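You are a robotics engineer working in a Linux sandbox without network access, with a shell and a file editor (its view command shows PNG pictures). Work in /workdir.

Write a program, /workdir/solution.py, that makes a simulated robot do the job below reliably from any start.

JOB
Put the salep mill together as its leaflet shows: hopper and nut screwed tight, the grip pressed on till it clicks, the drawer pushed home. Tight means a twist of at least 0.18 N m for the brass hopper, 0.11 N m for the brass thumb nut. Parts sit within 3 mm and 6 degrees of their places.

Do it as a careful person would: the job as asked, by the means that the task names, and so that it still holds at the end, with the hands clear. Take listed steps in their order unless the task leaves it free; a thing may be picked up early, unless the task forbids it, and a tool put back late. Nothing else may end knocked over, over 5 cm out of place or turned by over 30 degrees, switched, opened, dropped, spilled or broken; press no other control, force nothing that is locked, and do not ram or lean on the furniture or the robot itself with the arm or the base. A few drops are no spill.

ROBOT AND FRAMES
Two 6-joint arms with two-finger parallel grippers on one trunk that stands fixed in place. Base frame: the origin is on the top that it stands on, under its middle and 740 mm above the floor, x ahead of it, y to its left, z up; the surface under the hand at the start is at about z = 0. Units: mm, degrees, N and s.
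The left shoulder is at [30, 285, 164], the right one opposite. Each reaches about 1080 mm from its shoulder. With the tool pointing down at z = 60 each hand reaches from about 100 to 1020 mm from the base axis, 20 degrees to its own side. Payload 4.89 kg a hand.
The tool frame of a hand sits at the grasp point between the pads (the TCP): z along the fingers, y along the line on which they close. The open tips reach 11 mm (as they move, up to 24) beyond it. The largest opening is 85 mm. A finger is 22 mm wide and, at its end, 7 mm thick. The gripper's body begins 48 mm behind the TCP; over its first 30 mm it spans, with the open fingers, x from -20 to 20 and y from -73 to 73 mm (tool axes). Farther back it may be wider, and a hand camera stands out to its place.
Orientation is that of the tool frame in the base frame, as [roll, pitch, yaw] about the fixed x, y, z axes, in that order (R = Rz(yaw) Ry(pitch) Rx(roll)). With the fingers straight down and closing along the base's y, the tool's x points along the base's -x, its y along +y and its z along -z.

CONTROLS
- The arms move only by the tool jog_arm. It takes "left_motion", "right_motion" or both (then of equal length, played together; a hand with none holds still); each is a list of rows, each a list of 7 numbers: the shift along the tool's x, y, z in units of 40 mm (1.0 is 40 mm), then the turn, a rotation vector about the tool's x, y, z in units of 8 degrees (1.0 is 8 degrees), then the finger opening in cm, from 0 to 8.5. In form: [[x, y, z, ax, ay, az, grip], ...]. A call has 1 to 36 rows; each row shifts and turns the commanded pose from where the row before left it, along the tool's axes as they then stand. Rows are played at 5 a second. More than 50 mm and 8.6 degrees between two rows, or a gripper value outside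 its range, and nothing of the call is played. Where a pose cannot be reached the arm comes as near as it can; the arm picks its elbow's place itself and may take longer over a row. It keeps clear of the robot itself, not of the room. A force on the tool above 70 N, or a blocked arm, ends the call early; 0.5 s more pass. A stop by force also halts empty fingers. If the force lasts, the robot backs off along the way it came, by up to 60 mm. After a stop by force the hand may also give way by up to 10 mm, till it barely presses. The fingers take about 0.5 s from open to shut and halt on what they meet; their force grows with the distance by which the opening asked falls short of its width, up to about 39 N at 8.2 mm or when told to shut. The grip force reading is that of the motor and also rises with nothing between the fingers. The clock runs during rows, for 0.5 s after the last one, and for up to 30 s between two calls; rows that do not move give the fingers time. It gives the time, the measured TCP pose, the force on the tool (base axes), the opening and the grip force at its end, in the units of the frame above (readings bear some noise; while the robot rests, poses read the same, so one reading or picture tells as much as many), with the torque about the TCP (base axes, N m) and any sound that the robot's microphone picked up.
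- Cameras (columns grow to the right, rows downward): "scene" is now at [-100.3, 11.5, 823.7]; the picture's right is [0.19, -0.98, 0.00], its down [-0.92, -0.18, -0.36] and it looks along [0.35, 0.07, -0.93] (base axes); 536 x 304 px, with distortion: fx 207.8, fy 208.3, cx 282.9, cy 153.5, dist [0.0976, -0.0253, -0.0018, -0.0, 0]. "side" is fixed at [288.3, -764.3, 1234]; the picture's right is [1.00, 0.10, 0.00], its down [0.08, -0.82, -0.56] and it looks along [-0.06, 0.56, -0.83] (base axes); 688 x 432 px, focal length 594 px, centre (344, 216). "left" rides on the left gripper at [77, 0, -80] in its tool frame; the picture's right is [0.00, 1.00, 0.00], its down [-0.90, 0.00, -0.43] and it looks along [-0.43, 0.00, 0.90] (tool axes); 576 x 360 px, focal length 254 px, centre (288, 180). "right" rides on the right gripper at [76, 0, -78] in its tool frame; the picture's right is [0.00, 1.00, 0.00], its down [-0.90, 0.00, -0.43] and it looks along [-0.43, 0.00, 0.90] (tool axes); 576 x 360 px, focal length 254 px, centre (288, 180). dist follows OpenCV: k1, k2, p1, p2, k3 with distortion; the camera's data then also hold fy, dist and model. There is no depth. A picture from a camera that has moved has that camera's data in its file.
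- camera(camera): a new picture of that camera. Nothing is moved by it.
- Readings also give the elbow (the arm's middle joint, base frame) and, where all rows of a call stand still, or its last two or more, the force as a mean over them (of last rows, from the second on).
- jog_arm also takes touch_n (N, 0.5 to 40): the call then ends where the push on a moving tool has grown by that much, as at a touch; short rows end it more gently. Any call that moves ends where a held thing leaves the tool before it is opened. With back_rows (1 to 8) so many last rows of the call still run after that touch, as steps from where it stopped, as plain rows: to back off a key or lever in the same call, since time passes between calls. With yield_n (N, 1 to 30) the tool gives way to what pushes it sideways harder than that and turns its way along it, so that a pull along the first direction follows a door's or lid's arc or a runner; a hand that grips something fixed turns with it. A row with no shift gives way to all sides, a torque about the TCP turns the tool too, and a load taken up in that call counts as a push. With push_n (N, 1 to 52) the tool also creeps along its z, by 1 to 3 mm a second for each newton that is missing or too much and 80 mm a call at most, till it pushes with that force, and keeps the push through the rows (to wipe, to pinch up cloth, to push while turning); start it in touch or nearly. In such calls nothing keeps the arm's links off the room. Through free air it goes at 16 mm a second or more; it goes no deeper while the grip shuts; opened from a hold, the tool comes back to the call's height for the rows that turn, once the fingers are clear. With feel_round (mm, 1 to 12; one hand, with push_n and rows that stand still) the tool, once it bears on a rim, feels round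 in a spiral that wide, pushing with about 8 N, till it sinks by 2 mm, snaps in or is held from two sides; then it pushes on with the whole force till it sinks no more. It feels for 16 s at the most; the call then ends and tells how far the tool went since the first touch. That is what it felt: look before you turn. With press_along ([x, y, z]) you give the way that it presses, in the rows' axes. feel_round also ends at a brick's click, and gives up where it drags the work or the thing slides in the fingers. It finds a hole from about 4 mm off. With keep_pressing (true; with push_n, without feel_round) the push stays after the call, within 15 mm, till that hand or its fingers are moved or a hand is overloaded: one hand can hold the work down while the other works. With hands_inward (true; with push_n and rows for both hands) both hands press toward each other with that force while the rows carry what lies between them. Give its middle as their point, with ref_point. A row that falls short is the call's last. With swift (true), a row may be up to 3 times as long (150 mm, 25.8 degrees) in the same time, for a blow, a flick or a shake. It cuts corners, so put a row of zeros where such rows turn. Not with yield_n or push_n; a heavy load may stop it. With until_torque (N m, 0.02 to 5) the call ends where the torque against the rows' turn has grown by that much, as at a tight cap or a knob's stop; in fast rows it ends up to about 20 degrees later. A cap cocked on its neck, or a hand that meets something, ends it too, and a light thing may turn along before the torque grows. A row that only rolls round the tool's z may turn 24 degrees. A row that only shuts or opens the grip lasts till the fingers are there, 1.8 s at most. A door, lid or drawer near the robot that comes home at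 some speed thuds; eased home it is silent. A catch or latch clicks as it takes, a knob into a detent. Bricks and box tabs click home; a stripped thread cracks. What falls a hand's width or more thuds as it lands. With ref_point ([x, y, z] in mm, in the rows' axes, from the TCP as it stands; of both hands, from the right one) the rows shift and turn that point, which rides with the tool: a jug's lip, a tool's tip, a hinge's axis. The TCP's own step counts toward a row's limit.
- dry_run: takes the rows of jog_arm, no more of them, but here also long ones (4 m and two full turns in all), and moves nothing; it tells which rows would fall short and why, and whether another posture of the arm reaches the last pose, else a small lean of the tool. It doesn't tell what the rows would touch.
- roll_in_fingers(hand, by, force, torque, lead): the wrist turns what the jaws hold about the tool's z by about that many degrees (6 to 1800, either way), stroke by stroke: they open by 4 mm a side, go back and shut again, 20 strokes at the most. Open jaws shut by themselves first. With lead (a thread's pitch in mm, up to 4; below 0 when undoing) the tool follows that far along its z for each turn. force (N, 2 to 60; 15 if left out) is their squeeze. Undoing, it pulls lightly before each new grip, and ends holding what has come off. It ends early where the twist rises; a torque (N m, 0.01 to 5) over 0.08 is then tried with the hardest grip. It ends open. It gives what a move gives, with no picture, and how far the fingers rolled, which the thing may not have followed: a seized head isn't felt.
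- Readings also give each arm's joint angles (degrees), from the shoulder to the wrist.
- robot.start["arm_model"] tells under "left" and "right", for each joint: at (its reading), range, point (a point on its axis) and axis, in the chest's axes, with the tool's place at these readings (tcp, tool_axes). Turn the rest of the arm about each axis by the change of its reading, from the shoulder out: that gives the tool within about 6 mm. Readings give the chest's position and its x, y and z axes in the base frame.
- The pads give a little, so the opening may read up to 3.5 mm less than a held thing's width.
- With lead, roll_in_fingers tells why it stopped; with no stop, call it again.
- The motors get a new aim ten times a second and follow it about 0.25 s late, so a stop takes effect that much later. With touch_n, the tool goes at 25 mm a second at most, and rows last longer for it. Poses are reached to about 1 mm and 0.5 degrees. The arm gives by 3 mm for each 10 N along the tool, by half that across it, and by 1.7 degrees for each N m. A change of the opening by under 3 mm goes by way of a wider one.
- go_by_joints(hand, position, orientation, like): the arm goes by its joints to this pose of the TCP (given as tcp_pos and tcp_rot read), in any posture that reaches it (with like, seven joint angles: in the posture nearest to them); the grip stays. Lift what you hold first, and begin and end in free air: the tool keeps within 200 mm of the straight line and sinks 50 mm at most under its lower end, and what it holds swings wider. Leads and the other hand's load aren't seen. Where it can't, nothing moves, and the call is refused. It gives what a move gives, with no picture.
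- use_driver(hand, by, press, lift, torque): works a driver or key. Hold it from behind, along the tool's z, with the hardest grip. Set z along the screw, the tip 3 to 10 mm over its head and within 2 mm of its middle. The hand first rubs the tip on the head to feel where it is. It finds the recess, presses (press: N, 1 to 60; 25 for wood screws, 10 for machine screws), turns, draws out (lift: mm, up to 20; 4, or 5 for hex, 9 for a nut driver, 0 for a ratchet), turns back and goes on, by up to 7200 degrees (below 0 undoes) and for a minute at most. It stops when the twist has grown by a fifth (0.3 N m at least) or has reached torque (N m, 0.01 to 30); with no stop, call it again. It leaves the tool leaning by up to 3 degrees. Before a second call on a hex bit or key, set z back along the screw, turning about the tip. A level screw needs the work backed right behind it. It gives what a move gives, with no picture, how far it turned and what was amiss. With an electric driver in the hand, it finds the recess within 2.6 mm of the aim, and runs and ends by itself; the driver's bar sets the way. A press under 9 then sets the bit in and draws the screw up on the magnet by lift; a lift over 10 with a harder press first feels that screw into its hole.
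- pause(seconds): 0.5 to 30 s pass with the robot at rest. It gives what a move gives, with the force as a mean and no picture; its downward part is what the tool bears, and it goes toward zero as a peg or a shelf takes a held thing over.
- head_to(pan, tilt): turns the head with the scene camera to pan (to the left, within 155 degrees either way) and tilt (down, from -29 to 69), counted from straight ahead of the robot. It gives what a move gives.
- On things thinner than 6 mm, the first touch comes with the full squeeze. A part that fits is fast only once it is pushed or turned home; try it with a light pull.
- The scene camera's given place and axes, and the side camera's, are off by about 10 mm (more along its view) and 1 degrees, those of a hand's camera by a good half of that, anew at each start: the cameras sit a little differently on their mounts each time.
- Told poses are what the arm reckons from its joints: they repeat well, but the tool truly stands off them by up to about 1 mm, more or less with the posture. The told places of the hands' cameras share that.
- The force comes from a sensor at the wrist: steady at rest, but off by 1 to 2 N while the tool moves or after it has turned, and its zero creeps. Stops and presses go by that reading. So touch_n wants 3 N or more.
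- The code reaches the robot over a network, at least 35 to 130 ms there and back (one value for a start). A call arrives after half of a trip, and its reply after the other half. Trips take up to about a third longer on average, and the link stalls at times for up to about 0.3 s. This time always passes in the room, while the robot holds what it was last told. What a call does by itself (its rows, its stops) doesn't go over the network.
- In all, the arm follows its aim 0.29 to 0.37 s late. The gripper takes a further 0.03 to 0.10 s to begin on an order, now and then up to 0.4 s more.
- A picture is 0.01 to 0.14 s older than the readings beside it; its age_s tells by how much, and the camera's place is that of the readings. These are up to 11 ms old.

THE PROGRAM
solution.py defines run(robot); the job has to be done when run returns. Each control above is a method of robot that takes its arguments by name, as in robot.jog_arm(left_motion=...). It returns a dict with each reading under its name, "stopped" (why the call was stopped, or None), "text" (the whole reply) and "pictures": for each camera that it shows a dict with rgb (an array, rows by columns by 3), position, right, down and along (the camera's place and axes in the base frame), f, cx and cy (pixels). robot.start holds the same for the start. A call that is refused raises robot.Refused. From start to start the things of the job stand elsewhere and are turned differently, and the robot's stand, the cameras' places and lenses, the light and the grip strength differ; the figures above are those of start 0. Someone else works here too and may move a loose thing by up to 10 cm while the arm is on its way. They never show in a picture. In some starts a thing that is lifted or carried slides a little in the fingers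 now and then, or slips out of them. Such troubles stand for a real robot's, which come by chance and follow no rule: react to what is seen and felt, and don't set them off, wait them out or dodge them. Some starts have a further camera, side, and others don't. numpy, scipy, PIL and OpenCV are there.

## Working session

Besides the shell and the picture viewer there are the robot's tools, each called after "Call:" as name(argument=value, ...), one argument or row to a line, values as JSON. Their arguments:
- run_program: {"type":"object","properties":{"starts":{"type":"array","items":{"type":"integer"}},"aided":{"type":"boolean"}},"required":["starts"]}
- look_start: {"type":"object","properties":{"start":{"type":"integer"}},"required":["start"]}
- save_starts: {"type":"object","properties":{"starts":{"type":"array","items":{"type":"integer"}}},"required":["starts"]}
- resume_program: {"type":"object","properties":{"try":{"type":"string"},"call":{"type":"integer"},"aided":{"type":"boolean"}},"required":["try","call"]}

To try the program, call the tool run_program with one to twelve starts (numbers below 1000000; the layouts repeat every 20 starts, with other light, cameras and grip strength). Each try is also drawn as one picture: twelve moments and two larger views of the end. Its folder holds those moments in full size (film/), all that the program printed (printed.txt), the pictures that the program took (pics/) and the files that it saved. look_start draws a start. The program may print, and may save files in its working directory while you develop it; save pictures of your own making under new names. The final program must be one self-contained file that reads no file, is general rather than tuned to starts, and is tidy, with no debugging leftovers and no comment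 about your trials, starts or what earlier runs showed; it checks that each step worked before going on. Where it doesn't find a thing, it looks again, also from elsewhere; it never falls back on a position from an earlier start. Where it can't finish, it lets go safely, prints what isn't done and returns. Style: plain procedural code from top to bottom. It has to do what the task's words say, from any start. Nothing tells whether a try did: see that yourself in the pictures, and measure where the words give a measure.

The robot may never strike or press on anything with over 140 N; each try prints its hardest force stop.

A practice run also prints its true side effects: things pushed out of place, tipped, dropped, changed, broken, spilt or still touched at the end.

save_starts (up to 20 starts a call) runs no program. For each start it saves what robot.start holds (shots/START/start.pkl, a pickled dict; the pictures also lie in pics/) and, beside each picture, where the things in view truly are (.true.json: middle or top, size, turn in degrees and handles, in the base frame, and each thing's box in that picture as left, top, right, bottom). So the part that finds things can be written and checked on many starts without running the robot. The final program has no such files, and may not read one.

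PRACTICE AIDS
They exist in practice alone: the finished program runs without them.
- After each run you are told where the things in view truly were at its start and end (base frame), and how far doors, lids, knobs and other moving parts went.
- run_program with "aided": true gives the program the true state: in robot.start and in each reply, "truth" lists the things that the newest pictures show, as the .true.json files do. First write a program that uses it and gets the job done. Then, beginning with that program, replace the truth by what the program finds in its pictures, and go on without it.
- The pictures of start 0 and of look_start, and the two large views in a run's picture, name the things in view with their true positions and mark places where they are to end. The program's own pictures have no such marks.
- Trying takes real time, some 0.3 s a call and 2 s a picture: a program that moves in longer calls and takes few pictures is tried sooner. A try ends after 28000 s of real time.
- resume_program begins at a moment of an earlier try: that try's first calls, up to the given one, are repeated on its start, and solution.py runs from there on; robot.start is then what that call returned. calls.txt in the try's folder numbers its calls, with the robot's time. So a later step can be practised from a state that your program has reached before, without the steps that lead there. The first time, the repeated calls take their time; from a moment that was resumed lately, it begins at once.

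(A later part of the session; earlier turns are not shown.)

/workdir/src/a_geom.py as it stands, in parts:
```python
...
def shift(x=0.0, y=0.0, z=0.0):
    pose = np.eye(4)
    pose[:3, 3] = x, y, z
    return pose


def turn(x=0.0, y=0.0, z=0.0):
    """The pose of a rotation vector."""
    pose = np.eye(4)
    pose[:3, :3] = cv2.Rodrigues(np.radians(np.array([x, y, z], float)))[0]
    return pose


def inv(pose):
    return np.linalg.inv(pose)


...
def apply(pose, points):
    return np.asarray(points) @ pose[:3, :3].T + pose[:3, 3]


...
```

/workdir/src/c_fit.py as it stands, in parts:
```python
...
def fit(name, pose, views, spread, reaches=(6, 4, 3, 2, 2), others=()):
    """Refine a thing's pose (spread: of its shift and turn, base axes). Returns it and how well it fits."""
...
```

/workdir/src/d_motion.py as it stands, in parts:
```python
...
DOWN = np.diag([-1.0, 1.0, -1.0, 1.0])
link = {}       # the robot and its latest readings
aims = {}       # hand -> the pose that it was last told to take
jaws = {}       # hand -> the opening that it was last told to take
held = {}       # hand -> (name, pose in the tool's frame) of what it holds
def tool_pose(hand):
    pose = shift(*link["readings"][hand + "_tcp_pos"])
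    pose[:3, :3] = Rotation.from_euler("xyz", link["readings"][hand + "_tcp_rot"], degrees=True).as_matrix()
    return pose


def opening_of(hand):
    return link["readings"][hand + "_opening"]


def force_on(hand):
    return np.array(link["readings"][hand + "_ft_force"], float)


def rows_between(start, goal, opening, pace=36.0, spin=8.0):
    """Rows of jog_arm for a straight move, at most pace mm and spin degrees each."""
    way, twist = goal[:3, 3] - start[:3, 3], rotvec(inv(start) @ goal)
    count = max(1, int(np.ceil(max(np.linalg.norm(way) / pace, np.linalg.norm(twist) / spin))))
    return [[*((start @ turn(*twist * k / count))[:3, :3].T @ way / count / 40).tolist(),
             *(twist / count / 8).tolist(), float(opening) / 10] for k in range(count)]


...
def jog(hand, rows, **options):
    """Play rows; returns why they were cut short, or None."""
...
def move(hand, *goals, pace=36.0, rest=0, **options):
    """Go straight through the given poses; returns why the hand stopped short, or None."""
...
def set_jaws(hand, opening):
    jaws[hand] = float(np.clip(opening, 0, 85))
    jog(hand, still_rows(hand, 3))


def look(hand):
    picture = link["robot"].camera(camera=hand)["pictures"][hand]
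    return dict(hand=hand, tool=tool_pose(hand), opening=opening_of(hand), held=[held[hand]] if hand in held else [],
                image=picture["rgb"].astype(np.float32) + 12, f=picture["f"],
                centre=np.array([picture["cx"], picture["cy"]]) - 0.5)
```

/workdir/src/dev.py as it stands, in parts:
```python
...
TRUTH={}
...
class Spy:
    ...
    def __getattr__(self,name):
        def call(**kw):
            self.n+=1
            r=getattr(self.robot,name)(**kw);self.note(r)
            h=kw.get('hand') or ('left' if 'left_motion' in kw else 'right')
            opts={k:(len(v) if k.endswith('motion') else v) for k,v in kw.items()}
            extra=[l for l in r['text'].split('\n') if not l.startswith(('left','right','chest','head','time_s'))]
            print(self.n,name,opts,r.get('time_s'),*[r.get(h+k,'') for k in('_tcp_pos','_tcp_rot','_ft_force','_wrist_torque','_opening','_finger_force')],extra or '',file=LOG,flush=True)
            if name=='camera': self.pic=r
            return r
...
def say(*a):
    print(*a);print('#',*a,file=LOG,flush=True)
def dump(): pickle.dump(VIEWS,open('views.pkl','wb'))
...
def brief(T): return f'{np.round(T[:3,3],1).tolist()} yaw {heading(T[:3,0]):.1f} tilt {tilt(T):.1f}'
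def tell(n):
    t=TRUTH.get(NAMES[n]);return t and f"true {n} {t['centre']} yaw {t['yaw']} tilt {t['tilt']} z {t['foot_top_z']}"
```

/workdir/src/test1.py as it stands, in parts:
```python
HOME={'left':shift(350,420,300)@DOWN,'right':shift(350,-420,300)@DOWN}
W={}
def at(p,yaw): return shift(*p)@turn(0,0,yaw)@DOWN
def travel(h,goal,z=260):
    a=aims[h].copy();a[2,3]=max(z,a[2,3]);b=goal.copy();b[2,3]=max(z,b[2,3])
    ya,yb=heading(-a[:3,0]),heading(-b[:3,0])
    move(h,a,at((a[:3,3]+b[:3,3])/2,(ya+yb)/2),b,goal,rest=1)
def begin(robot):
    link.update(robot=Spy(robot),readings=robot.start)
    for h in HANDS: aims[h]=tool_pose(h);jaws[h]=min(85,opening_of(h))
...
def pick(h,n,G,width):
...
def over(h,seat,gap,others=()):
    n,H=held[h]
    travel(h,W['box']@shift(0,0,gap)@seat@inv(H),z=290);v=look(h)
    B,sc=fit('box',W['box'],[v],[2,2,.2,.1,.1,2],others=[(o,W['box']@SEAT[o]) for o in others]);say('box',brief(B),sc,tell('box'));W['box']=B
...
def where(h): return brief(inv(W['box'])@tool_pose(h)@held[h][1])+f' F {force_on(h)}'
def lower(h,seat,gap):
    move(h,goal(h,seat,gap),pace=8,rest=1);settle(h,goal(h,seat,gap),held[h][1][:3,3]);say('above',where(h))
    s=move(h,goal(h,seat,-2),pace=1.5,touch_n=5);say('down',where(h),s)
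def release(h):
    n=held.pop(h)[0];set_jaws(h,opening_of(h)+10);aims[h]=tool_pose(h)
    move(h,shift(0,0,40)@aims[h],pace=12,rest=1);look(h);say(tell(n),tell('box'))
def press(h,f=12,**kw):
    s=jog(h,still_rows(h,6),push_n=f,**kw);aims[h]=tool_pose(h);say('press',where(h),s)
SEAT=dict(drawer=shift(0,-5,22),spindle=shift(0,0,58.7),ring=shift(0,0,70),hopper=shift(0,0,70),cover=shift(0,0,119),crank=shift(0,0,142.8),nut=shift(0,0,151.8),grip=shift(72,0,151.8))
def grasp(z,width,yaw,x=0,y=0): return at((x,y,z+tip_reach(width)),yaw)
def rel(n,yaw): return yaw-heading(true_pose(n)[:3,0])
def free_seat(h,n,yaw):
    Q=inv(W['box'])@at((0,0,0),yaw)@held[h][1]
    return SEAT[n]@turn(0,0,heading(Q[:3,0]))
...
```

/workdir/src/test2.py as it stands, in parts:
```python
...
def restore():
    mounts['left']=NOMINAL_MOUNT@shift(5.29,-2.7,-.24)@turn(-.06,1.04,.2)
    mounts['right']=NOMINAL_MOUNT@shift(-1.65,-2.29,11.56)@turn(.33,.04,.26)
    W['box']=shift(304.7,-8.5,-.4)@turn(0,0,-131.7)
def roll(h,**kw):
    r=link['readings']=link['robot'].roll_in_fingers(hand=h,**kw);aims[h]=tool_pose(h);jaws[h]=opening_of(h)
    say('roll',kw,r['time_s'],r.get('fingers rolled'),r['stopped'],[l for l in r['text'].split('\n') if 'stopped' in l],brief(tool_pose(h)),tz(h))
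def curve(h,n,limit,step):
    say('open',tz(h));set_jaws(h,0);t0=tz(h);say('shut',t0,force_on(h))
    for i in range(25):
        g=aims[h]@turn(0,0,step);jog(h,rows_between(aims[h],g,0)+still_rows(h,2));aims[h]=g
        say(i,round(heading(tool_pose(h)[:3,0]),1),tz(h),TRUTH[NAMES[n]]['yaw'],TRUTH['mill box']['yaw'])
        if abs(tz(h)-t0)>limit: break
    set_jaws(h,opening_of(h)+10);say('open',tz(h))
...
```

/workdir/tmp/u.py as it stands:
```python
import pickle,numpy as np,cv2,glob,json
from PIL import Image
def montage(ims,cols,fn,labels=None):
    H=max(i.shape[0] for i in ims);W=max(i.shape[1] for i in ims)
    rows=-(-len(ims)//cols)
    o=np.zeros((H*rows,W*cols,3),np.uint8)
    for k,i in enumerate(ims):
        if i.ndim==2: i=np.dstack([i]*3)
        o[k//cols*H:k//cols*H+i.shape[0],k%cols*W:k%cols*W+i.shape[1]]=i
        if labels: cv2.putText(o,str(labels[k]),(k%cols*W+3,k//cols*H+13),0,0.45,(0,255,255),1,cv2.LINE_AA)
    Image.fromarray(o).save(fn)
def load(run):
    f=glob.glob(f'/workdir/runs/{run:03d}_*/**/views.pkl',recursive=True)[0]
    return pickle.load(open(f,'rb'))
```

Call:
resume_program(
  try="007_start17",
  call=97,
  aided=true,
)

```text
start 17: the program ran to its end; ended at 496 s after 126 calls; force stops 2, the hardest at 76 N; side effects: none; picture: runs/008_start17/film.png
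truly, at the start (base frame, mm): mill box middle [305.0, -9.0, 40.0], turned -132.0 degrees; powder drawer middle [446.0, 220.0, 27.0], turned 23.0 degrees; burr spindle middle [486.0, 338.0, 53.0], turned -169.0 degrees; ring burr middle [546.0, 247.0, 10.0], turned 97.0 degrees; hopper cover middle [401.0, -170.0, 21.0], turned -172.0 degrees; mill crank middle [495.0, -334.0, 13.0], turned -173.0 degrees; brass hopper middle [246.0, 143.0, 38.0], turned -28.0 degrees; brass thumb nut middle [255.0, -256.0, 20.0], turned -108.0 degrees; wooden grip middle [392.0, -276.0, 26.0], turned -54.0 degrees; mill leaflet middle [620.0, -7.0, 133.0], turned -90.0 degrees; crank board middle [378.0, -222.0, 16.0], turned -90.0 degrees; burr board middle [378.0, 208.0, 16.0], turned -90.0 degrees
truly, at the end (base frame, mm): mill box middle [307.0, -11.0, 40.0], turned -136.0 degrees; powder drawer middle [298.0, 0.0, 39.0], turned -136.0 degrees; burr spindle middle [307.0, -10.0, 112.0], turned -114.0 degrees; ring burr middle [308.0, -11.0, 80.0], turned 45.0 degrees; hopper cover middle [308.0, -11.0, 130.0], turned 166.0 degrees; mill crank middle [498.0, -353.0, 13.0], turned 178.0 degrees; brass hopper middle [307.0, -11.0, 98.0], turned -47.0 degrees; brass thumb nut middle [307.0, -10.0, 168.0], turned -68.0 degrees; wooden grip middle [247.0, -88.0, 12.0], turned 15.0 degrees; crank board middle [384.0, -239.0, 16.0], turned -91.0 degrees; burr board middle [378.0, 208.0, 16.0], turned -90.0 degrees; purple t-shirt middle [317.0, -745.0, 29.0], its own corners (two of the hem, then the upper outer ends) [[338.0, -696.0, 2.0], [332.0, -762.0, 1.0], [336.0, -828.0, 1.0], [280.0, -679.0, 1.0]], the middle of its top edge [306.0, -797.0, 24.0], 20% lying open
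0.4, 0.5, 158.9] yaw 26.4 tilt 0.4 F [-0.2  0.7  5.3] None
roll {'by': 1800, 'force': 10, 'torque': 0.05, 'lead': 1} 406.9 1010.0 None [] [303.9, -8.5, 184.5] yaw 69.4 tilt 179.4 -0.17
true nut [304.0, -7.0, 168.0] yaw -42.0 tilt 0 z [157.0, 178.0] true crank [498.0, -353.0, 13.0] yaw 178.0 tilt 0 z [0.0, 25.0]
open -0.17
shut -0.16 [ 4.6  0.8 -5.2]
0 67.6 -0.15 -44.0 -136.0
1 65.5 -0.19 -46.0 -136.0
2 63.5 -0.15 -48.0 -136.0
3 61.8 -0.18 -49.0 -136.0
4 59.7 -0.18 -52.0 -136.0
5 57.6 -0.19 -54.0 -136.0
6 55.5 -0.17 -56.0 -136.0
7 53.7 -0.18 -58.0 -136.0
8 51.7 -0.19 -60.0 -136.0
9 49.6 -0.19 -62.0 -136.0
10 47.6 -0.16 -64.0 -136.0
11 47.2 -0.17 -64.0 -136.0
12 47.2 -0.17 -64.0 -136.0
13 46.8 -0.16 -65.0 -136.0
14 46.8 -0.15 -65.0 -136.0
15 46.8 -0.14 -65.0 -136.0
16 46.4 -0.16 -65.0 -136.0
17 45.9 -0.17 -66.0 -136.0
18 45.9 -0.18 -66.0 -136.0
19 45.9 -0.17 -66.0 -136.0
20 45.4 -0.16 -67.0 -136.0
21 45.4 -0.17 -67.0 -136.0
22 45.0 -0.17 -67.0 -136.0
23 45.0 -0.16 -67.0 -136.0
24 44.6 -0.15 -67.0 -136.0
open -0.16
true nut [307.0, -10.0, 168.0] yaw -68.0 tilt 0 z [157.0, 178.0] true box [307.0, -11.0, 40.0] yaw -136.0 tilt 0 z [0.0, 80.0]
grip [395.0, -285.1, 9.7] yaw -54.0 tilt 0.0 0.5680197768818337 true grip [395.0, -285.0, 26.0] yaw -54.0 tilt 0 z [10.0, 43.0]
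held 23.7 [0.1, 0.2, 0.0] yaw -0.0 tilt 0.3 0.6688749429001744
box [304.1, -6.9, -0.6] yaw -135.7 tilt 0.0 0.2573063849971908 true box [307.0, -11.0, 40.0] yaw -136.0 tilt 0 z [0.0, 80.0]
above [71.7, -0.9, 171.8] yaw 82.1 tilt 0.3 F [ 0.4 -0.2 -0.5]
down [71.7, -0.7, 149.6] yaw 82.1 tilt 0.3 F [ 0.4 -0.1  0. ] None
press [72.5, -0.0, 133.1] yaw 82.1 tilt 0.3 F [ 0.3 -0.1  0.5] None
true grip [252.0, -57.0, 150.0] yaw -53.0 tilt 0 z [133.0, 166.0] true box [307.0, -11.0, 40.0] yaw -136.0 tilt 0 z [0.0, 80.0]
press [72.0, 0.4, 102.6] yaw 82.1 tilt 0.2 F [-0.1 -0.2 -0.1] None
true grip [252.0, -57.0, 119.0] yaw -53.0 tilt 0 z [103.0, 136.0] true box [307.0, -11.0, 40.0] yaw -136.0 tilt 0 z [0.0, 80.0]
press [72.0, -0.0, 66.7] yaw 82.1 tilt 0.2 F [ 0.  -0.2  0.1] None
true grip [252.0, -57.0, 83.0] yaw -53.0 tilt 0 z [67.0, 99.0] true box [307.0, -11.0, 40.0] yaw -136.0 tilt 0 z [0.0, 80.0]
press [71.6, 0.1, 61.0] yaw 82.2 tilt 0.8 F [-6.2 -7.4 28.7] None
true grip [252.0, -57.0, 78.0] yaw -53.0 tilt 1 z [61.0, 94.0] true box [307.0, -11.0, 40.0] yaw -136.0 tilt 0 z [0.0, 80.0]
true grip [247.0, -88.0, 12.0] yaw 15.0 tilt 90 z [-3.0, 26.0] true box [307.0, -11.0, 40.0] yaw -136.0 tilt 0 z [0.0, 80.0]
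```

```bash
cd /workdir; sed -n '1,/^press.*158.9/p' runs/008_start17/printed.txt | cut -c1-170; grep -E "roll_in|above 70|over 70|blocked|short" runs/008_start17/log.txt | cut -c1-400 | head -8; grep -A12 '^# crank' runs/008_start17/log.txt | cut -c1-250
```

```text
roll {'by': 1080, 'force': 10, 'torque': 0.07, 'lead': 2} 226.0 686.0 the twist at the wrist rose to the torque asked for ['stopped: the twist at the wrist rose to the to
true hopper [304.0, -7.0, 98.0] yaw -42.0 tilt 0 z [70.0, 125.0] true box [304.0, -7.0, 40.0] yaw -135.0 tilt 0 z [0.0, 80.0]
open -0.15
shut -0.19 [-0.3 -9.  -3.1]
0 46.5 0.06 -44.0 -135.0
1 44.6 0.08 -45.0 -135.0
2 42.5 0.12 -47.0 -136.0
open -0.16
true hopper [303.0, -7.0, 98.0] yaw -47.0 tilt 0 z [70.0, 125.0] true box [303.0, -7.0, 40.0] yaw -136.0 tilt 0 z [0.0, 80.0]
cover [400.9, -170.0, 9.9] yaw -172.1 tilt 0.0 0.710366506737809 true cover [401.0, -170.0, 21.0] yaw -172.0 tilt 0 z [10.0, 32.0]
held 18.5 [-0.2, 0.4, -0.1] yaw -0.1 tilt 0.1 0.6805988205489757
box [303.1, -6.9, -0.5] yaw -135.8 tilt 0.0 0.6502952313671887 true box [303.0, -7.0, 40.0] yaw -136.0 tilt 0 z [0.0, 80.0]
above [-0.2, 0.2, 168.7] yaw -40.4 tilt 0.0 F [ 0.2  1.5 -0.9]
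down [-0.1, 0.1, 118.9] yaw -40.4 tilt 0.1 F [ 0.1 -0.5  0.2] stopped in row 35 (right hand): the force on the tool changed by as much as was asked; the commanded pose no
press [-0.1, 0.1, 118.9] yaw -40.4 tilt 0.1 F [-1.3 -2.3  7.7] None
true cover [303.0, -7.0, 130.0] yaw 175.0 tilt 0 z [119.0, 141.0] true box [303.0, -7.0, 40.0] yaw -136.0 tilt 0 z [0.0, 80.0]
crank [530.1, -329.5, 0.3] yaw -172.3 tilt 0.1 0.5729604021920148 true crank [495.0, -334.0, 13.0] yaw -173.0 tilt 0 z [0.0, 25.0]
held 31.4 [0.7, 0.3, -0.3] yaw 0.0 tilt 0.4 0.13204508094768566
box [303.4, -6.6, -0.5] yaw -135.9 tilt 0.0 0.5048894743373284 true box [303.0, -7.0, 40.0] yaw -136.0 tilt 0 z [0.0, 80.0]
above [0.1, 0.1, 167.2] yaw -0.1 tilt 0.2 F [-2.  -1.3  3. ]
down [-1.0, 0.5, 141.1] yaw -0.1 tilt 0.2 F [-0.4  0.2  0. ] None
press [-1.1, 0.5, 123.2] yaw -0.1 tilt 0.2 F [-0.5 -0.3  0.2] None
true crank [498.0, -353.0, 13.0] yaw 178.0 tilt 0 z [0.0, 25.0] true box [303.0, -7.0, 40.0] yaw -136.0 tilt 0 z [0.0, 80.0]
nut [259.7, -266.1, 9.7] yaw -109.0 tilt 0.0 0.6328627082677251 true nut [260.0, -266.0, 20.0] yaw -109.0 tilt 0 z [10.0, 31.0]
held 25.9 [-0.2, 0.3, -0.1] yaw -0.0 tilt 0.2 0.6967918814965555
box [303.2, -7.1, -0.6] yaw -135.9 tilt 0.0 0.6575663747626105 true box [303.0, -7.0, 40.0] yaw -136.0 tilt 0 z [0.0, 80.0]
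above [-0.1, 0.0, 167.7] yaw 26.4 tilt 0.3 F [ 1.3  1.  -2.9]
down [-0.3, 0.1, 159.0] yaw 26.4 tilt 0.3 F [-0.1 -0.3  0.3] stopped in row 9 (right hand): the force on the tool changed by as much as was asked; the commanded pose now 
press [-0.4, 0.5, 158.9] yaw 26.4 tilt 0.4 F [-0.2  0.7  5.3] None
1 roll_in_fingers {'hand': 'left', 'by': 1080, 'force': 10, 'torque': 0.07, 'lead': 2} 226.0 [304.1, -7.1, 119.9] [-179.7, -0.4, 47.9] [-3.1, -6.4, -1.6] [0.89, -0.38, -0.15] 70.3 0.0 ['fingers rolled: 686.0', 'strokes: 6', 'stopped: the twist at the wrist rose to the torque asked for']
69 roll_in_fingers {'hand': 'right', 'by': 1800, 'force': 10, 'torque': 0.05, 'lead': 1} 406.9 [303.9, -8.5, 184.5] [-179.4, 0.1, 69.4] [4.6, 0.5, -5.9] [0.11, 0.73, -0.17] 38.9 0.1 ['stops so far: 2, the hardest at 76 N', 'fingers rolled: 1010.0', 'strokes: 7']
# crank [530.1, -329.5, 0.3] yaw -172.3 tilt 0.1 0.5729604021920148 true crank [495.0, -334.0, 13.0] yaw -173.0 tilt 0 z [0.0, 25.0]
35 jog_arm {'right_motion': 5} 287.2 [513.3, -332.5, 33.3] [-179.7, 0.0, -172.5] [-3.4, -2.0, 22.5] [-0.16, 0.05, -0.15] 31.4 15.9 
36 jog_arm {'right_motion': 2} 288.4 [513.3, -332.4, 33.0] [-179.1, 0.0, -172.5] [-5.2, -4.5, 39.5] [-0.41, 0.22, 0.03] 31.8 9.1 
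37 jog_arm {'right_motion': 2} 290.2 [513.2, -332.4, 33.0] [-179.6, 0.0, -172.4] [-3.5, -4.2, 56.9] [-0.73, 0.39, -0.21] 31.4 14.7 
38 jog_arm {'right_motion': 2} 291.2 [513.4, -331.8, 33.4] [-179.3, -0.2, -172.3] [-1.6, 0.3, 6.7] [0.09, -0.07, 0.02] 31.4 15.0 ['stops so far: 1, the hardest at 73 N', 'stopped in row 2 (right hand): the force on the tool passed its limit at 73 N (
39 jog_arm {'right_motion': 2} 293.0 [513.3, -331.9, 33.4] [-179.6, 0.1, -172.3] [-1.1, 2.0, 24.4] [-0.21, 0.09, -0.01] 31.4 15.8 ['stops so far: 1, the hardest at 73 N']
40 jog_arm {'right_motion': 2} 294.2 [513.4, -332.1, 33.3] [-179.7, 0.0, -172.3] [-3.3, 3.1, 44.6] [-0.42, 0.2, 0.01] 31.4 16.4 ['stops so far: 1, the hardest at 73 N']
41 jog_arm {'right_motion': 2} 295.3 [513.4, -332.5, 32.9] [-179.0, 0.0, -172.3] [-4.6, 0.1, 60.2] [-0.73, 0.3, 0.0] 32.6 17.5 ['stops so far: 1, the hardest at 73 N']
42 jog_arm {'right_motion': 2} 296.3 [513.9, -332.7, 33.4] [-179.3, -0.1, -172.3] [-1.1, 1.4, 6.4] [0.02, -0.09, 0.02] 31.4 16.1 ['stops so far: 2, the hardest at 76 N', 'stopped in row 2 (right hand): the force on the tool passed its limit at 76 N (
43 jog_arm {'right_motion': 2} 297.5 [513.9, -332.7, 33.3] [-179.2, 0.1, -172.3] [-1.0, -1.6, 23.8] [-0.24, 0.08, -0.02] 31.4 7.8 ['stops so far: 2, the hardest at 76 N']
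44 jog_arm {'right_motion': 3} 303.6 [513.9, -332.8, 33.4] [-179.5, 0.2, -172.3] [-1.4, -1.7, 24.4] [-0.26, 0.06, 0.0] 31.4 23.6 ['stops so far: 2, the hardest at 76 N']
45 jog_arm {'right_motion': 6} 305.6 [511.3, -333.0, 73.9] [179.8, 0.1, -172.3] [-0.1, -0.8, 0.8] [0.06, -0.02, 0.0] 31.4 23.4 ['stops so far: 2, the hardest at 76 N']
46 camera {'camera': 'right'} None       ['taken']
```

```bash
cd /workdir && sed -n '1,2p;96,99p' runs/008_start17/calls.txt; grep -B2 -A1 '^# true cover' runs/008_start17/log.txt | cut -c1-150;  cat > src/test3.py <<'E'
def hold_crank(o):
    jaws[o]=35
    g=W['box']@SEAT['crank']@turn(0,0,W['cy'])@shift(72,0,6)@turn(0,45,0)@DOWN@turn(0,0,180)@shift(0,0,-15)
    a=shift(0,0,80)@g@shift(0,0,-40)
    say(link['robot'].dry_run(**{o+'_motion':rows_between(aims[o],a,35,500,90)+rows_between(a,g,35,500,90)}))
    move(o,a,g@shift(0,0,-40),rest=1);look(o);move(o,g,pace=8,rest=1);look(o);set_jaws(o,0);say('holder',opening_of(o),force_on(o))
def run(robot):
    begin(robot);restore();W['box']=shift(303.1,-6.9,-.5)@turn(0,0,-135.8);W['cy']=60
    try:
        h='right'
        pick(h,'crank',grasp(1,22,180,-1),16)
        seat=SEAT['crank']@turn(0,0,W['cy']+20)
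        over(h,seat,35,['hopper','cover']);say(tell('spindle'));lower(h,seat,25);press(h,4)
        for k in range(7):
            g=aims[h]@turn(0,0,4);jog(h,rows_between(aims[h],g,0,spin=1),push_n=4);aims[h]=tool_pose(h);say(where(h),tell('spindle'))
        press(h,12);release(h);travel(h,HOME[h])
        W['cy']=TRUTH['mill crank']['yaw']-TRUTH['mill box']['yaw']
        h='left'
        pick(h,'nut',grasp(3,26,rel('nut',-60)),26)
        seat=free_seat(h,'nut',-90)
        over(h,seat,30,['hopper','cover']);hold_crank('right');lower(h,seat,16);press(h,6);look('right');look(h);link['robot'].camera(camera='side')
        for k in range(4):
            roll(h,by=1800,force=10,torque=0.05,lead=1);say(tell('nut'),tell('crank'),tell('spindle'))
            if link['readings']['stopped']: break
        curve(h,'nut',.16,2);release(h)
        for k in range(4):
            link['readings']=link['robot'].pause(seconds=2);say(link['readings']['left_wrist_torque'])
        travel(h,HOME[h])
        h='right';set_jaws(h,35);move(h,aims[h]@shift(0,0,-50));move(h,shift(0,0,60)@aims[h],HOME[h])
        pick(h,'grip',grasp(8,24,rel('grip',0)),24)
        W['cy']=TRUTH['mill crank']['yaw']-TRUTH['mill box']['yaw']
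        seat=shift(*apply(turn(0,0,W['cy']),[72,0,0])-[72,0,0])@free_seat(h,'grip',0)
        over(h,seat,40,['hopper','cover'])
        C,sc=fit('crank',W['box']@SEAT['crank']@turn(0,0,W['cy']),[look(h)],[1,1,.2,.2,.2,2]);say(brief(inv(W['box'])@C),sc)
        seat[:2,3]=apply(inv(W['box'])@C,[72,0,24])[:2]
        lower(h,seat,20)
        for f in (8,15,22,30,38): press(h,f);say(tell('grip'),tell('box'))
        release(h);travel(h,HOME[h])
    finally: dump()
E
cat src/a_geom.py src/b_models.py src/c_fit.py src/d_motion.py src/dev.py src/test1.py src/test2.py src/test3.py > solution.py
```

```text
1 3.5 s jog_arm
2 7.3 s jog_arm
96 176.2 s jog_arm
97 178.2 s jog_arm
98 226.0 s roll_in_fingers
99 227.6 s jog_arm
31 jog_arm {'right_motion': 5} 279.6 [302.6, -7.4, 193.8] [179.9, 0.0, 176.1] [0.1, -0.3, 0.1] [0.01, 0.03, -0.03] 28.9 0.1 
32 camera {'camera': 'right'} None       ['taken']
# true cover [303.0, -7.0, 130.0] yaw 175.0 tilt 0 z [119.0, 141.0] true box [303.0, -7.0, 40.0] yaw -136.0 tilt 0 z [0.0, 80.0]
33 jog_arm {'right_motion': 21} 284.7 [511.5, -332.5, 70.9] [179.9, -0.1, -173.1] [-0.7, -0.9, 1.0] [0.09, -0.12, 0.01] 24.8 0.1 
```

Call:
resume_program(
  try="008_start17",
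  call=128,
  aided=true,
)

```text
start 17: the program ran to its end; ended at 475 s after 120 calls; force stops 0; side effects: none; picture: runs/009_start17/film.png
truly, at the start (base frame, mm): mill box middle [305.0, -9.0, 40.0], turned -132.0 degrees; powder drawer middle [446.0, 220.0, 27.0], turned 23.0 degrees; burr spindle middle [486.0, 338.0, 53.0], turned -169.0 degrees; ring burr middle [546.0, 247.0, 10.0], turned 97.0 degrees; hopper cover middle [401.0, -170.0, 21.0], turned -172.0 degrees; mill crank middle [495.0, -334.0, 13.0], turned -173.0 degrees; brass hopper middle [246.0, 143.0, 38.0], turned -28.0 degrees; brass thumb nut middle [255.0, -256.0, 20.0], turned -108.0 degrees; wooden grip middle [392.0, -276.0, 26.0], turned -54.0 degrees; mill leaflet middle [620.0, -7.0, 133.0], turned -90.0 degrees; crank board middle [378.0, -222.0, 16.0], turned -90.0 degrees; burr board middle [378.0, 208.0, 16.0], turned -90.0 degrees
truly, at the end (base frame, mm): mill box middle [303.0, -7.0, 40.0], turned -136.0 degrees; powder drawer middle [294.0, 4.0, 39.0], turned -136.0 degrees; burr spindle middle [304.0, -8.0, 112.0], turned 171.0 degrees; hopper cover middle [304.0, -8.0, 130.0], turned 163.0 degrees; mill crank middle [318.0, -44.0, 151.0], turned -69.0 degrees; brass hopper middle [303.0, -7.0, 98.0], turned -47.0 degrees; brass thumb nut middle [255.0, -256.0, 20.0], turned -108.0 degrees; wooden grip middle [309.0, -241.0, 22.0], turned -45.0 degrees; crank board middle [378.0, -222.0, 16.0], turned -90.0 degrees; burr board middle [378.0, 208.0, 16.0], turned -90.0 degrees; purple t-shirt middle [317.0, -745.0, 29.0], its own corners (two of the hem, then the upper outer ends) [[338.0, -696.0, 2.0], [332.0, -762.0, 1.0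], [336.0, -828.0, 1.0], [280.0, -679.0, 1.0]], the middle of its top edge [306.0, -797.0, 24.0], 20% lying open
0.01 -108.0 -136.0
7 74.2 -0.01 -108.0 -136.0
8 72.3 -0.02 -108.0 -136.0
9 70.2 0.0 -108.0 -136.0
10 68.1 -0.01 -108.0 -136.0
11 66.3 -0.02 -108.0 -136.0
12 64.1 -0.02 -108.0 -136.0
13 62.3 -0.02 -108.0 -136.0
14 60.2 -0.01 -108.0 -136.0
15 58.2 -0.01 -108.0 -136.0
16 56.4 -0.03 -108.0 -136.0
17 54.2 -0.03 -108.0 -136.0
18 52.4 -0.03 -108.0 -136.0
19 50.4 -0.05 -108.0 -136.0
20 48.2 -0.06 -108.0 -136.0
21 46.4 -0.04 -108.0 -136.0
22 44.3 -0.03 -108.0 -136.0
23 42.3 -0.02 -108.0 -136.0
24 40.1 -0.02 -108.0 -136.0
open -0.02
true nut [255.0, -256.0, 20.0] yaw -108.0 tilt 0 z [10.0, 31.0] true box [303.0, -7.0, 40.0] yaw -136.0 tilt 0 z [0.0, 80.0]
[0.15, -0.06, -0.05]
[0.2, -0.11, -0.05]
[0.16, -0.13, -0.05]
[0.06, -0.05, -0.04]
grip [391.9, -276.1, 9.7] yaw -54.0 tilt 0.0 0.5902797254410069 true grip [392.0, -276.0, 26.0] yaw -54.0 tilt 0 z [10.0, 43.0]
held 23.7 [-0.0, -0.0, -0.1] yaw 0.1 tilt 0.2 0.6125811822221285
box [303.3, -6.4, -0.6] yaw -135.9 tilt 0.0 0.4998889006940616 true box [303.0, -7.0, 40.0] yaw -136.0 tilt 0 z [0.0, 80.0]
[0.2, 0.5, 142.8] yaw 51.4 tilt 0.0 0.44401601528986395
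above [44.9, 56.7, 171.8] yaw 82.0 tilt 0.2 F [ 4.7  1.7 -5. ]
down [45.5, 57.3, 151.6] yaw 82.0 tilt 0.1 F [-0.5  0.   1.7] stopped in row 15 (right hand): the force on the tool changed by as much as was asked; the commanded pose now lies on the row's line, as far along as the tool got
press [45.5, 57.2, 147.2] yaw 82.0 tilt 0.1 F [-0.5 -1.3  4.6] None
true grip [311.0, -79.0, 163.0] yaw -54.0 tilt 0 z [147.0, 179.0] true box [303.0, -7.0, 40.0] yaw -136.0 tilt 0 z [0.0, 80.0]
press [45.0, 57.7, 144.3] yaw 82.0 tilt 0.4 F [-0.2 -4.1 13.3] None
true grip [311.0, -79.0, 160.0] yaw -54.0 tilt 0 z [143.0, 176.0] true box [303.0, -7.0, 40.0] yaw -136.0 tilt 0 z [0.0, 80.0]
press [44.4, 58.4, 140.3] yaw 82.0 tilt 0.5 F [ 0.4 -2.8 18.8] None
true grip [312.0, -79.0, 158.0] yaw -53.0 tilt 6 z [140.0, 176.0] true box [303.0, -7.0, 40.0] yaw -136.0 tilt 0 z [0.0, 80.0]
press [44.0, 58.2, 125.8] yaw 81.9 tilt 0.8 F [ 0.1 -3.2 16.6] None
true grip [313.0, -79.0, 150.0] yaw -67.0 tilt 54 z [127.0, 173.0] true box [303.0, -7.0, 40.0] yaw -136.0 tilt 0 z [0.0, 80.0]
press [42.2, 58.6, 123.8] yaw 81.9 tilt 1.3 F [-0.1 -7.7 37.4] None
true grip [314.0, -78.0, 148.0] yaw -67.0 tilt 54 z [124.0, 171.0] true box [303.0, -7.0, 40.0] yaw -136.0 tilt 0 z [0.0, 80.0]
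true grip [309.0, -241.0, 22.0] yaw -45.0 tilt 90 z [7.0, 36.0] true box [303.0, -7.0, 40.0] yaw -136.0 tilt 0 z [0.0, 80.0]
```

```bash
cd /workdir && sed -n '1,/^open/p' runs/009_start17/printed.txt | cut -c1-330 | sed 's/stopped in row.*/STOP/'; grep -B2 -A3 '^# nut' runs/009_start17/log.txt | cut -c1-500; cd tmp; python3 -c "
from u import *
V=load(9)
for i,v in enumerate(V): print(i,v['hand'],v['by'][-1],end='; ')
def g(a): return (255*(a/255.)**0.6).astype(np.uint8)
ims=[g(V[i]['rgb']) for i in (3,9)]+[cv2.resize(np.array(Image.open(sorted(glob.glob('../runs/009_start17/pics/*side.png'))[-1]).convert('RGB')),(576,360))]
montage(ims,3,'m.png')"
```

```text
crank [530.3, -329.8, 0.4] yaw -172.5 tilt 0.1 0.61065883991333 true crank [495.0, -334.0, 13.0] yaw -173.0 tilt 0 z [0.0, 25.0]
held 21.8 [0.2, 0.2, -0.4] yaw -0.4 tilt 0.5 0.6131953641839305
box [303.0, -6.3, -0.6] yaw -135.9 tilt 0.0 0.4524651710774796 true box [303.0, -7.0, 40.0] yaw -136.0 tilt 0 z [0.0, 80.0]
true spindle [303.0, -6.0, 112.0] yaw 165.0 tilt 0 z [59.0, 165.0]
above [0.3, 0.0, 167.2] yaw 79.8 tilt 0.2 F [-4.4 -2.4  4.9]
down [-0.9, -0.4, 151.5] yaw 79.8 tilt 0.1 F [-0.7 -0.2  0.7] STOP
press [-0.3, -1.0, 151.5] yaw 79.8 tilt 0.1 F [-0.4 -0.6  5.2] None
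[-0.5, -0.5, 151.4] yaw 76.1 tilt 0.2 F [-0.3 -0.5  2.9] true spindle [303.0, -6.0, 112.0] yaw 165.0 tilt 1 z [59.0, 165.0]
[-0.4, -0.8, 151.2] yaw 72.0 tilt 0.5 F [ 0.2 -0.3  4.2] true spindle [303.0, -6.0, 112.0] yaw 165.0 tilt 1 z [59.0, 165.0]
[-0.2, -0.7, 149.0] yaw 68.1 tilt 0.5 F [ 0.   0.6 -0.9] true spindle [303.0, -6.0, 112.0] yaw 166.0 tilt 1 z [59.0, 165.0]
[-0.2, -0.8, 144.0] yaw 64.0 tilt 0.2 F [ 0.  -1.1  2.3] true spindle [303.0, -6.0, 112.0] yaw 166.0 tilt 1 z [59.0, 165.0]
[-0.3, -0.5, 144.0] yaw 60.1 tilt 0.1 F [ 1.  -0.2  3.1] true spindle [303.0, -6.0, 112.0] yaw 165.0 tilt 0 z [59.0, 165.0]
[-0.2, -0.5, 144.0] yaw 55.9 tilt 0.1 F [ 0.9 -0.8  4.7] true spindle [303.0, -6.0, 112.0] yaw 165.0 tilt 0 z [59.0, 165.0]
[0.2, -0.5, 144.0] yaw 51.8 tilt 0.2 F [ 0.6 -0.2  1.9] true spindle [303.0, -6.0, 112.0] yaw 163.0 tilt 0 z [59.0, 165.0]
press [0.0, -0.4, 143.8] yaw 51.8 tilt 0.0 F [ 0.8 -1.4 11.4] None
true crank [307.0, -43.0, 154.0] yaw -84.0 tilt 2 z [140.0, 169.0] true box [303.0, -7.0, 40.0] yaw -136.0 tilt 0 z [0.0, 80.0]
nut [255.2, -256.2, 9.7] yaw -108.0 tilt 0.0 0.7445082896704253 true nut [255.0, -256.0, 20.0] yaw -108.0 tilt 0 z [10.0, 31.0]
held 0.0 [-0.3, -0.6, -0.0] yaw -0.0 tilt 0.1 0.17510110913311075
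box [303.6, -6.2, -0.6] yaw -135.7 tilt 0.0 0.7385515018950141 true box [303.0, -7.0, 40.0] yaw -136.0 tilt 0 z [0.0, 80.0]
{'stopped': None, 'text': 'every row is in reach', 'every row is in reach': '', 'truth': [{'name': 'mill box', 'centre': [303.0, -7.0, 40.0], 'size': [140.0, 140.0, 80.0], 'yaw': -136.0, 'tilt': 0, 'foot_top_z': [0.0, 80.0]}, {'name': 'powder drawer', 'centre': [294.0, 4.0, 39.0], 'size': [58.0, 108.0, 34.0], 'yaw': -136.0, 'til
holder 18.1 [ 1.7  1.6 -1.3]
above [0.4, 0.1, 167.5] yaw -2.3 tilt 0.0 F [-1.8 -5.3 -0.3]
down [0.3, 0.2, 149.7] yaw -1.8 tilt 0.0 F [-0.2 -0.2 -0.1] None
press [0.5, 0.0, 136.2] yaw -1.8 tilt 0.0 F [-0.3  0.6 -0.3] None
roll {'by': 1800, 'force': 10, 'torque': 0.05, 'lead': 1} 372.5 0.0 the jaws are shut, and hold nothing ['stopped: the jaws are shut, and hold nothing'] [303.6, -7.3, 271.1] yaw 90.4 tilt 180.0 0.02
true nut [255.0, -256.0, 20.0] yaw -108.0 tilt 0 z [10.0, 31.0] true crank [307.0, -43.0, 154.0] yaw -83.0 tilt 3 z [140.0, 169.0] true spindle [303.0, -7.0, 112.0] yaw 162.0 tilt 1 z [59.0, 165.0]
open 0.02
27 jog_arm {'left_motion': 27} 334.0 [255.2, -256.2, 178.2] [-180.0, 0.1, 119.9] [-1.2, -3.9, -0.6] [0.53, -0.15, -0.08] 40.3 0.2 
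28 camera {'camera': 'left'} None       ['taken']
# nut [255.2, -256.2, 9.7] yaw -108.0 tilt 0.0 0.7445082896704253 true nut [255.0, -256.0, 20.0] yaw -108.0 tilt 0 z [10.0, 31.0]
29 jog_arm {'left_motion': 13} 335.7 [255.2, -255.9, 145.2] [-180.0, 0.1, 119.9] [-0.9, -3.7, -0.1] [0.51, -0.08, -0.06] 40.3 0.1 
30 jog_arm {'left_motion': 5} 336.7 [255.1, -255.9, 145.3] [-180.0, 0.1, 119.9] [-0.5, -3.8, -0.4] [0.52, -0.04, -0.05] 40.3 0.1 
31 jog_arm {'left_motion': 5} 337.6 [255.2, -255.9, 145.2] [-180.0, 0.1, 119.9] [-0.5, -3.8, -0.6] [0.52, -0.04, -0.06] 40.3 0.1 
0 right pick; 1 right pick; 2 right over; 3 right release; 4 left pick; 5 left pick; 6 left over; 7 right hold_crank; 8 right hold_crank; 9 right run; 10 left run; 11 left release; 12 right pick; 13 right pick; 14 right over; 15 right run; 16 right release; 
```

View /workdir/tmp/m.png

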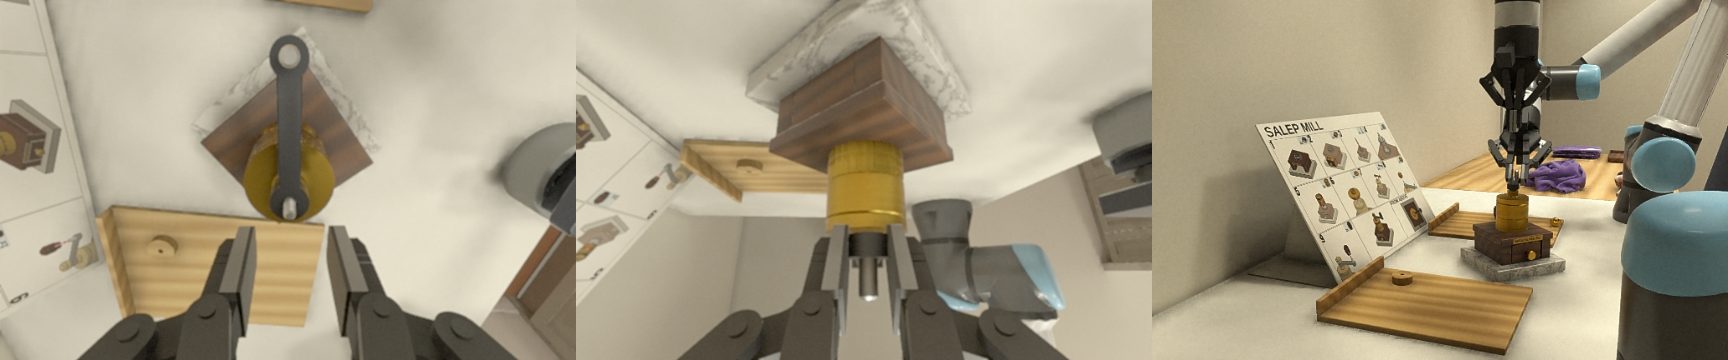

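```bash
cd /workdir && python3 - <<'E'
s=open('src/dev.py').read()
s=s.replace("('left','right','chest','head','time_s')","('left_','right_','left joints','right joints','chest','head','time_s','taken')")
open('src/dev.py','w').write(s)
s=open('src/test3.py').read()
a=s.index("        pick(h,'crank'");b=s.index("        W['cy']=TRUTH")
s=s[:a]+"""        for yaw in(-60,0,60):
            g=at((255,-256,37),yaw);a=shift(0,0,200)@g
            say(link['robot'].dry_run(left_motion=rows_between(aims['left'],a,40,900,90)+rows_between(a,g,40,20,90))['text'])
        pick(h,'nut',grasp(3,26,rel('nut',0)),26)
        travel(h,shift(400,-150,14)@turn(0,0,-108)@inv(held[h][1]),100);move(h,shift(0,0,-4)@aims[h],pace=2);release(h);travel(h,HOME[h]);link['robot'].camera(camera='side')
"""+s[b:]
s=s.replace("    say(link['robot'].dry_run(**{o+'_motion':rows_between(aims[o],a,35,500,90)+rows_between(a,g,35,500,90)}))\n","")
open('src/test4.py','w').write(s)
E
cat src/a_geom.py src/b_models.py src/c_fit.py src/d_motion.py src/dev.py src/test1.py src/test2.py src/test4.py > solution.py
```

```text
(no output)
```

Call:
resume_program(
  try="009_start17",
  call=154,
  aided=true,
)

```text
start 17: the program ran to its end; ended at 656 s after 118 calls; force stops 0; side effects: none; picture: runs/010_start17/film.png
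truly, at the start (base frame, mm): mill box middle [305.0, -9.0, 40.0], turned -132.0 degrees; powder drawer middle [446.0, 220.0, 27.0], turned 23.0 degrees; burr spindle middle [486.0, 338.0, 53.0], turned -169.0 degrees; ring burr middle [546.0, 247.0, 10.0], turned 97.0 degrees; hopper cover middle [401.0, -170.0, 21.0], turned -172.0 degrees; mill crank middle [495.0, -334.0, 13.0], turned -173.0 degrees; brass hopper middle [246.0, 143.0, 38.0], turned -28.0 degrees; brass thumb nut middle [255.0, -256.0, 20.0], turned -108.0 degrees; wooden grip middle [392.0, -276.0, 26.0], turned -54.0 degrees; mill leaflet middle [620.0, -7.0, 133.0], turned -90.0 degrees; crank board middle [378.0, -222.0, 16.0], turned -90.0 degrees; burr board middle [378.0, 208.0, 16.0], turned -90.0 degrees
truly, at the end (base frame, mm): mill box middle [303.0, -7.0, 40.0], turned -136.0 degrees; powder drawer middle [294.0, 4.0, 39.0], turned -136.0 degrees; burr spindle middle [303.0, -8.0, 112.0], turned 151.0 degrees; hopper cover middle [303.0, -8.0, 130.0], turned 163.0 degrees; mill crank middle [308.0, -45.0, 154.0], turned -82.0 degrees; brass hopper middle [303.0, -7.0, 98.0], turned -47.0 degrees; brass thumb nut middle [303.0, -10.0, 163.0], turned 80.0 degrees; wooden grip middle [313.0, -81.0, 166.0], turned -52.0 degrees; burr board middle [378.0, 208.0, 16.0], turned -90.0 degrees; crank board middle [378.0, -222.0, 16.0], turned -90.0 degrees; mill leaflet middle [626.0, -9.0, 133.0], turned -91.0 degrees; purple t-shirt middle [317.0, -745.0, 29.0], its own corners (two of the hem, then the upper outer ends) [[338.0, -696.0, 2.0], [332.0, -762.0, 1.0], [336.0, -828.0, 1.0], [280.0, -679.0, 1.0]], the middle of its top edge [306.0, -797.0, 24.0], 20% lying open
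 -136.0
5 37.6 -0.01 117.0 -136.0
6 35.4 -0.02 115.0 -136.0
7 33.5 -0.01 113.0 -136.0
8 31.4 -0.01 111.0 -136.0
9 29.5 0.0 109.0 -136.0
10 27.4 -0.02 107.0 -136.0
11 25.5 0.0 105.0 -136.0
12 23.4 0.0 103.0 -136.0
13 21.5 -0.02 101.0 -136.0
14 19.4 -0.03 99.0 -136.0
15 17.5 -0.03 97.0 -136.0
16 15.5 -0.01 95.0 -136.0
17 13.5 -0.01 93.0 -136.0
18 11.5 -0.01 91.0 -136.0
19 9.6 -0.03 89.0 -136.0
20 7.5 0.0 87.0 -136.0
21 5.6 -0.01 86.0 -136.0
22 3.5 -0.02 83.0 -136.0
23 1.6 0.01 82.0 -136.0
24 -0.5 0.01 80.0 -136.0
open -0.07
true nut [303.0, -8.0, 163.0] yaw 80.0 tilt 1 z [152.0, 173.0] true box [303.0, -7.0, 40.0] yaw -136.0 tilt 0 z [0.0, 80.0]
[0.11, -0.25, -0.08]
[0.12, -0.26, -0.08]
[0.1, -0.22, -0.08]
[0.08, -0.22, -0.08]
grip [391.9, -275.9, 9.7] yaw -54.0 tilt 0.0 0.55832191185273 true grip [392.0, -276.0, 26.0] yaw -54.0 tilt 0 z [10.0, 43.0]
held 23.7 [0.1, 0.0, -0.1] yaw -0.0 tilt 0.2 0.6291005478744093
box [303.6, -6.7, -0.6] yaw -135.8 tilt 0.0 0.5072288435066052 true box [303.0, -7.0, 40.0] yaw -136.0 tilt 0 z [0.0, 80.0]
[0.7, 0.6, 142.8] yaw 52.5 tilt 0.0 0.4613719985647843
above [44.8, 58.4, 171.7] yaw 82.0 tilt 0.4 F [ 4.4  2.3 -5.7]
down [44.4, 58.4, 151.5] yaw 82.0 tilt 0.4 F [0.3 0.6 1.5] stopped in row 15 (right hand): the force on the tool changed by as much as was asked; the commanded pose now lies on the row's line, as far along as the tool got
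press [44.5, 58.5, 151.3] yaw 82.0 tilt 0.3 F [-0.2 -4.   8.6] None
true grip [312.0, -80.0, 167.0] yaw -53.0 tilt 0 z [151.0, 184.0] true box [303.0, -7.0, 40.0] yaw -136.0 tilt 0 z [0.0, 80.0]
press [44.9, 59.7, 150.2] yaw 82.0 tilt 0.2 F [ 0.8 -6.8 15.3] None
true grip [313.0, -81.0, 167.0] yaw -53.0 tilt 1 z [150.0, 183.0] true box [303.0, -7.0, 40.0] yaw -136.0 tilt 0 z [0.0, 80.0]
press [45.1, 61.0, 148.7] yaw 82.3 tilt 0.3 F [  0.6 -10.8  20.9] None
true grip [314.0, -82.0, 166.0] yaw -53.0 tilt 2 z [149.0, 183.0] true box [303.0, -7.0, 40.0] yaw -136.0 tilt 0 z [0.0, 80.0]
press [44.6, 61.3, 142.6] yaw 82.3 tilt 0.5 F [  1.4 -13.9  28.1] None
true grip [315.0, -82.0, 166.0] yaw -53.0 tilt 2 z [149.0, 182.0] true box [303.0, -7.0, 40.0] yaw -136.0 tilt 0 z [0.0, 80.0]
press [44.2, 61.6, 142.4] yaw 82.5 tilt 0.6 F [  0.6 -18.7  39.2] None
true grip [315.0, -82.0, 166.0] yaw -52.0 tilt 2 z [149.0, 182.0] true box [303.0, -7.0, 40.0] yaw -136.0 tilt 0 z [0.0, 80.0]
true grip [313.0, -81.0, 166.0] yaw -52.0 tilt 2 z [150.0, 183.0] true box [303.0, -7.0, 40.0] yaw -136.0 tilt 0 z [0.0, 80.0]
```

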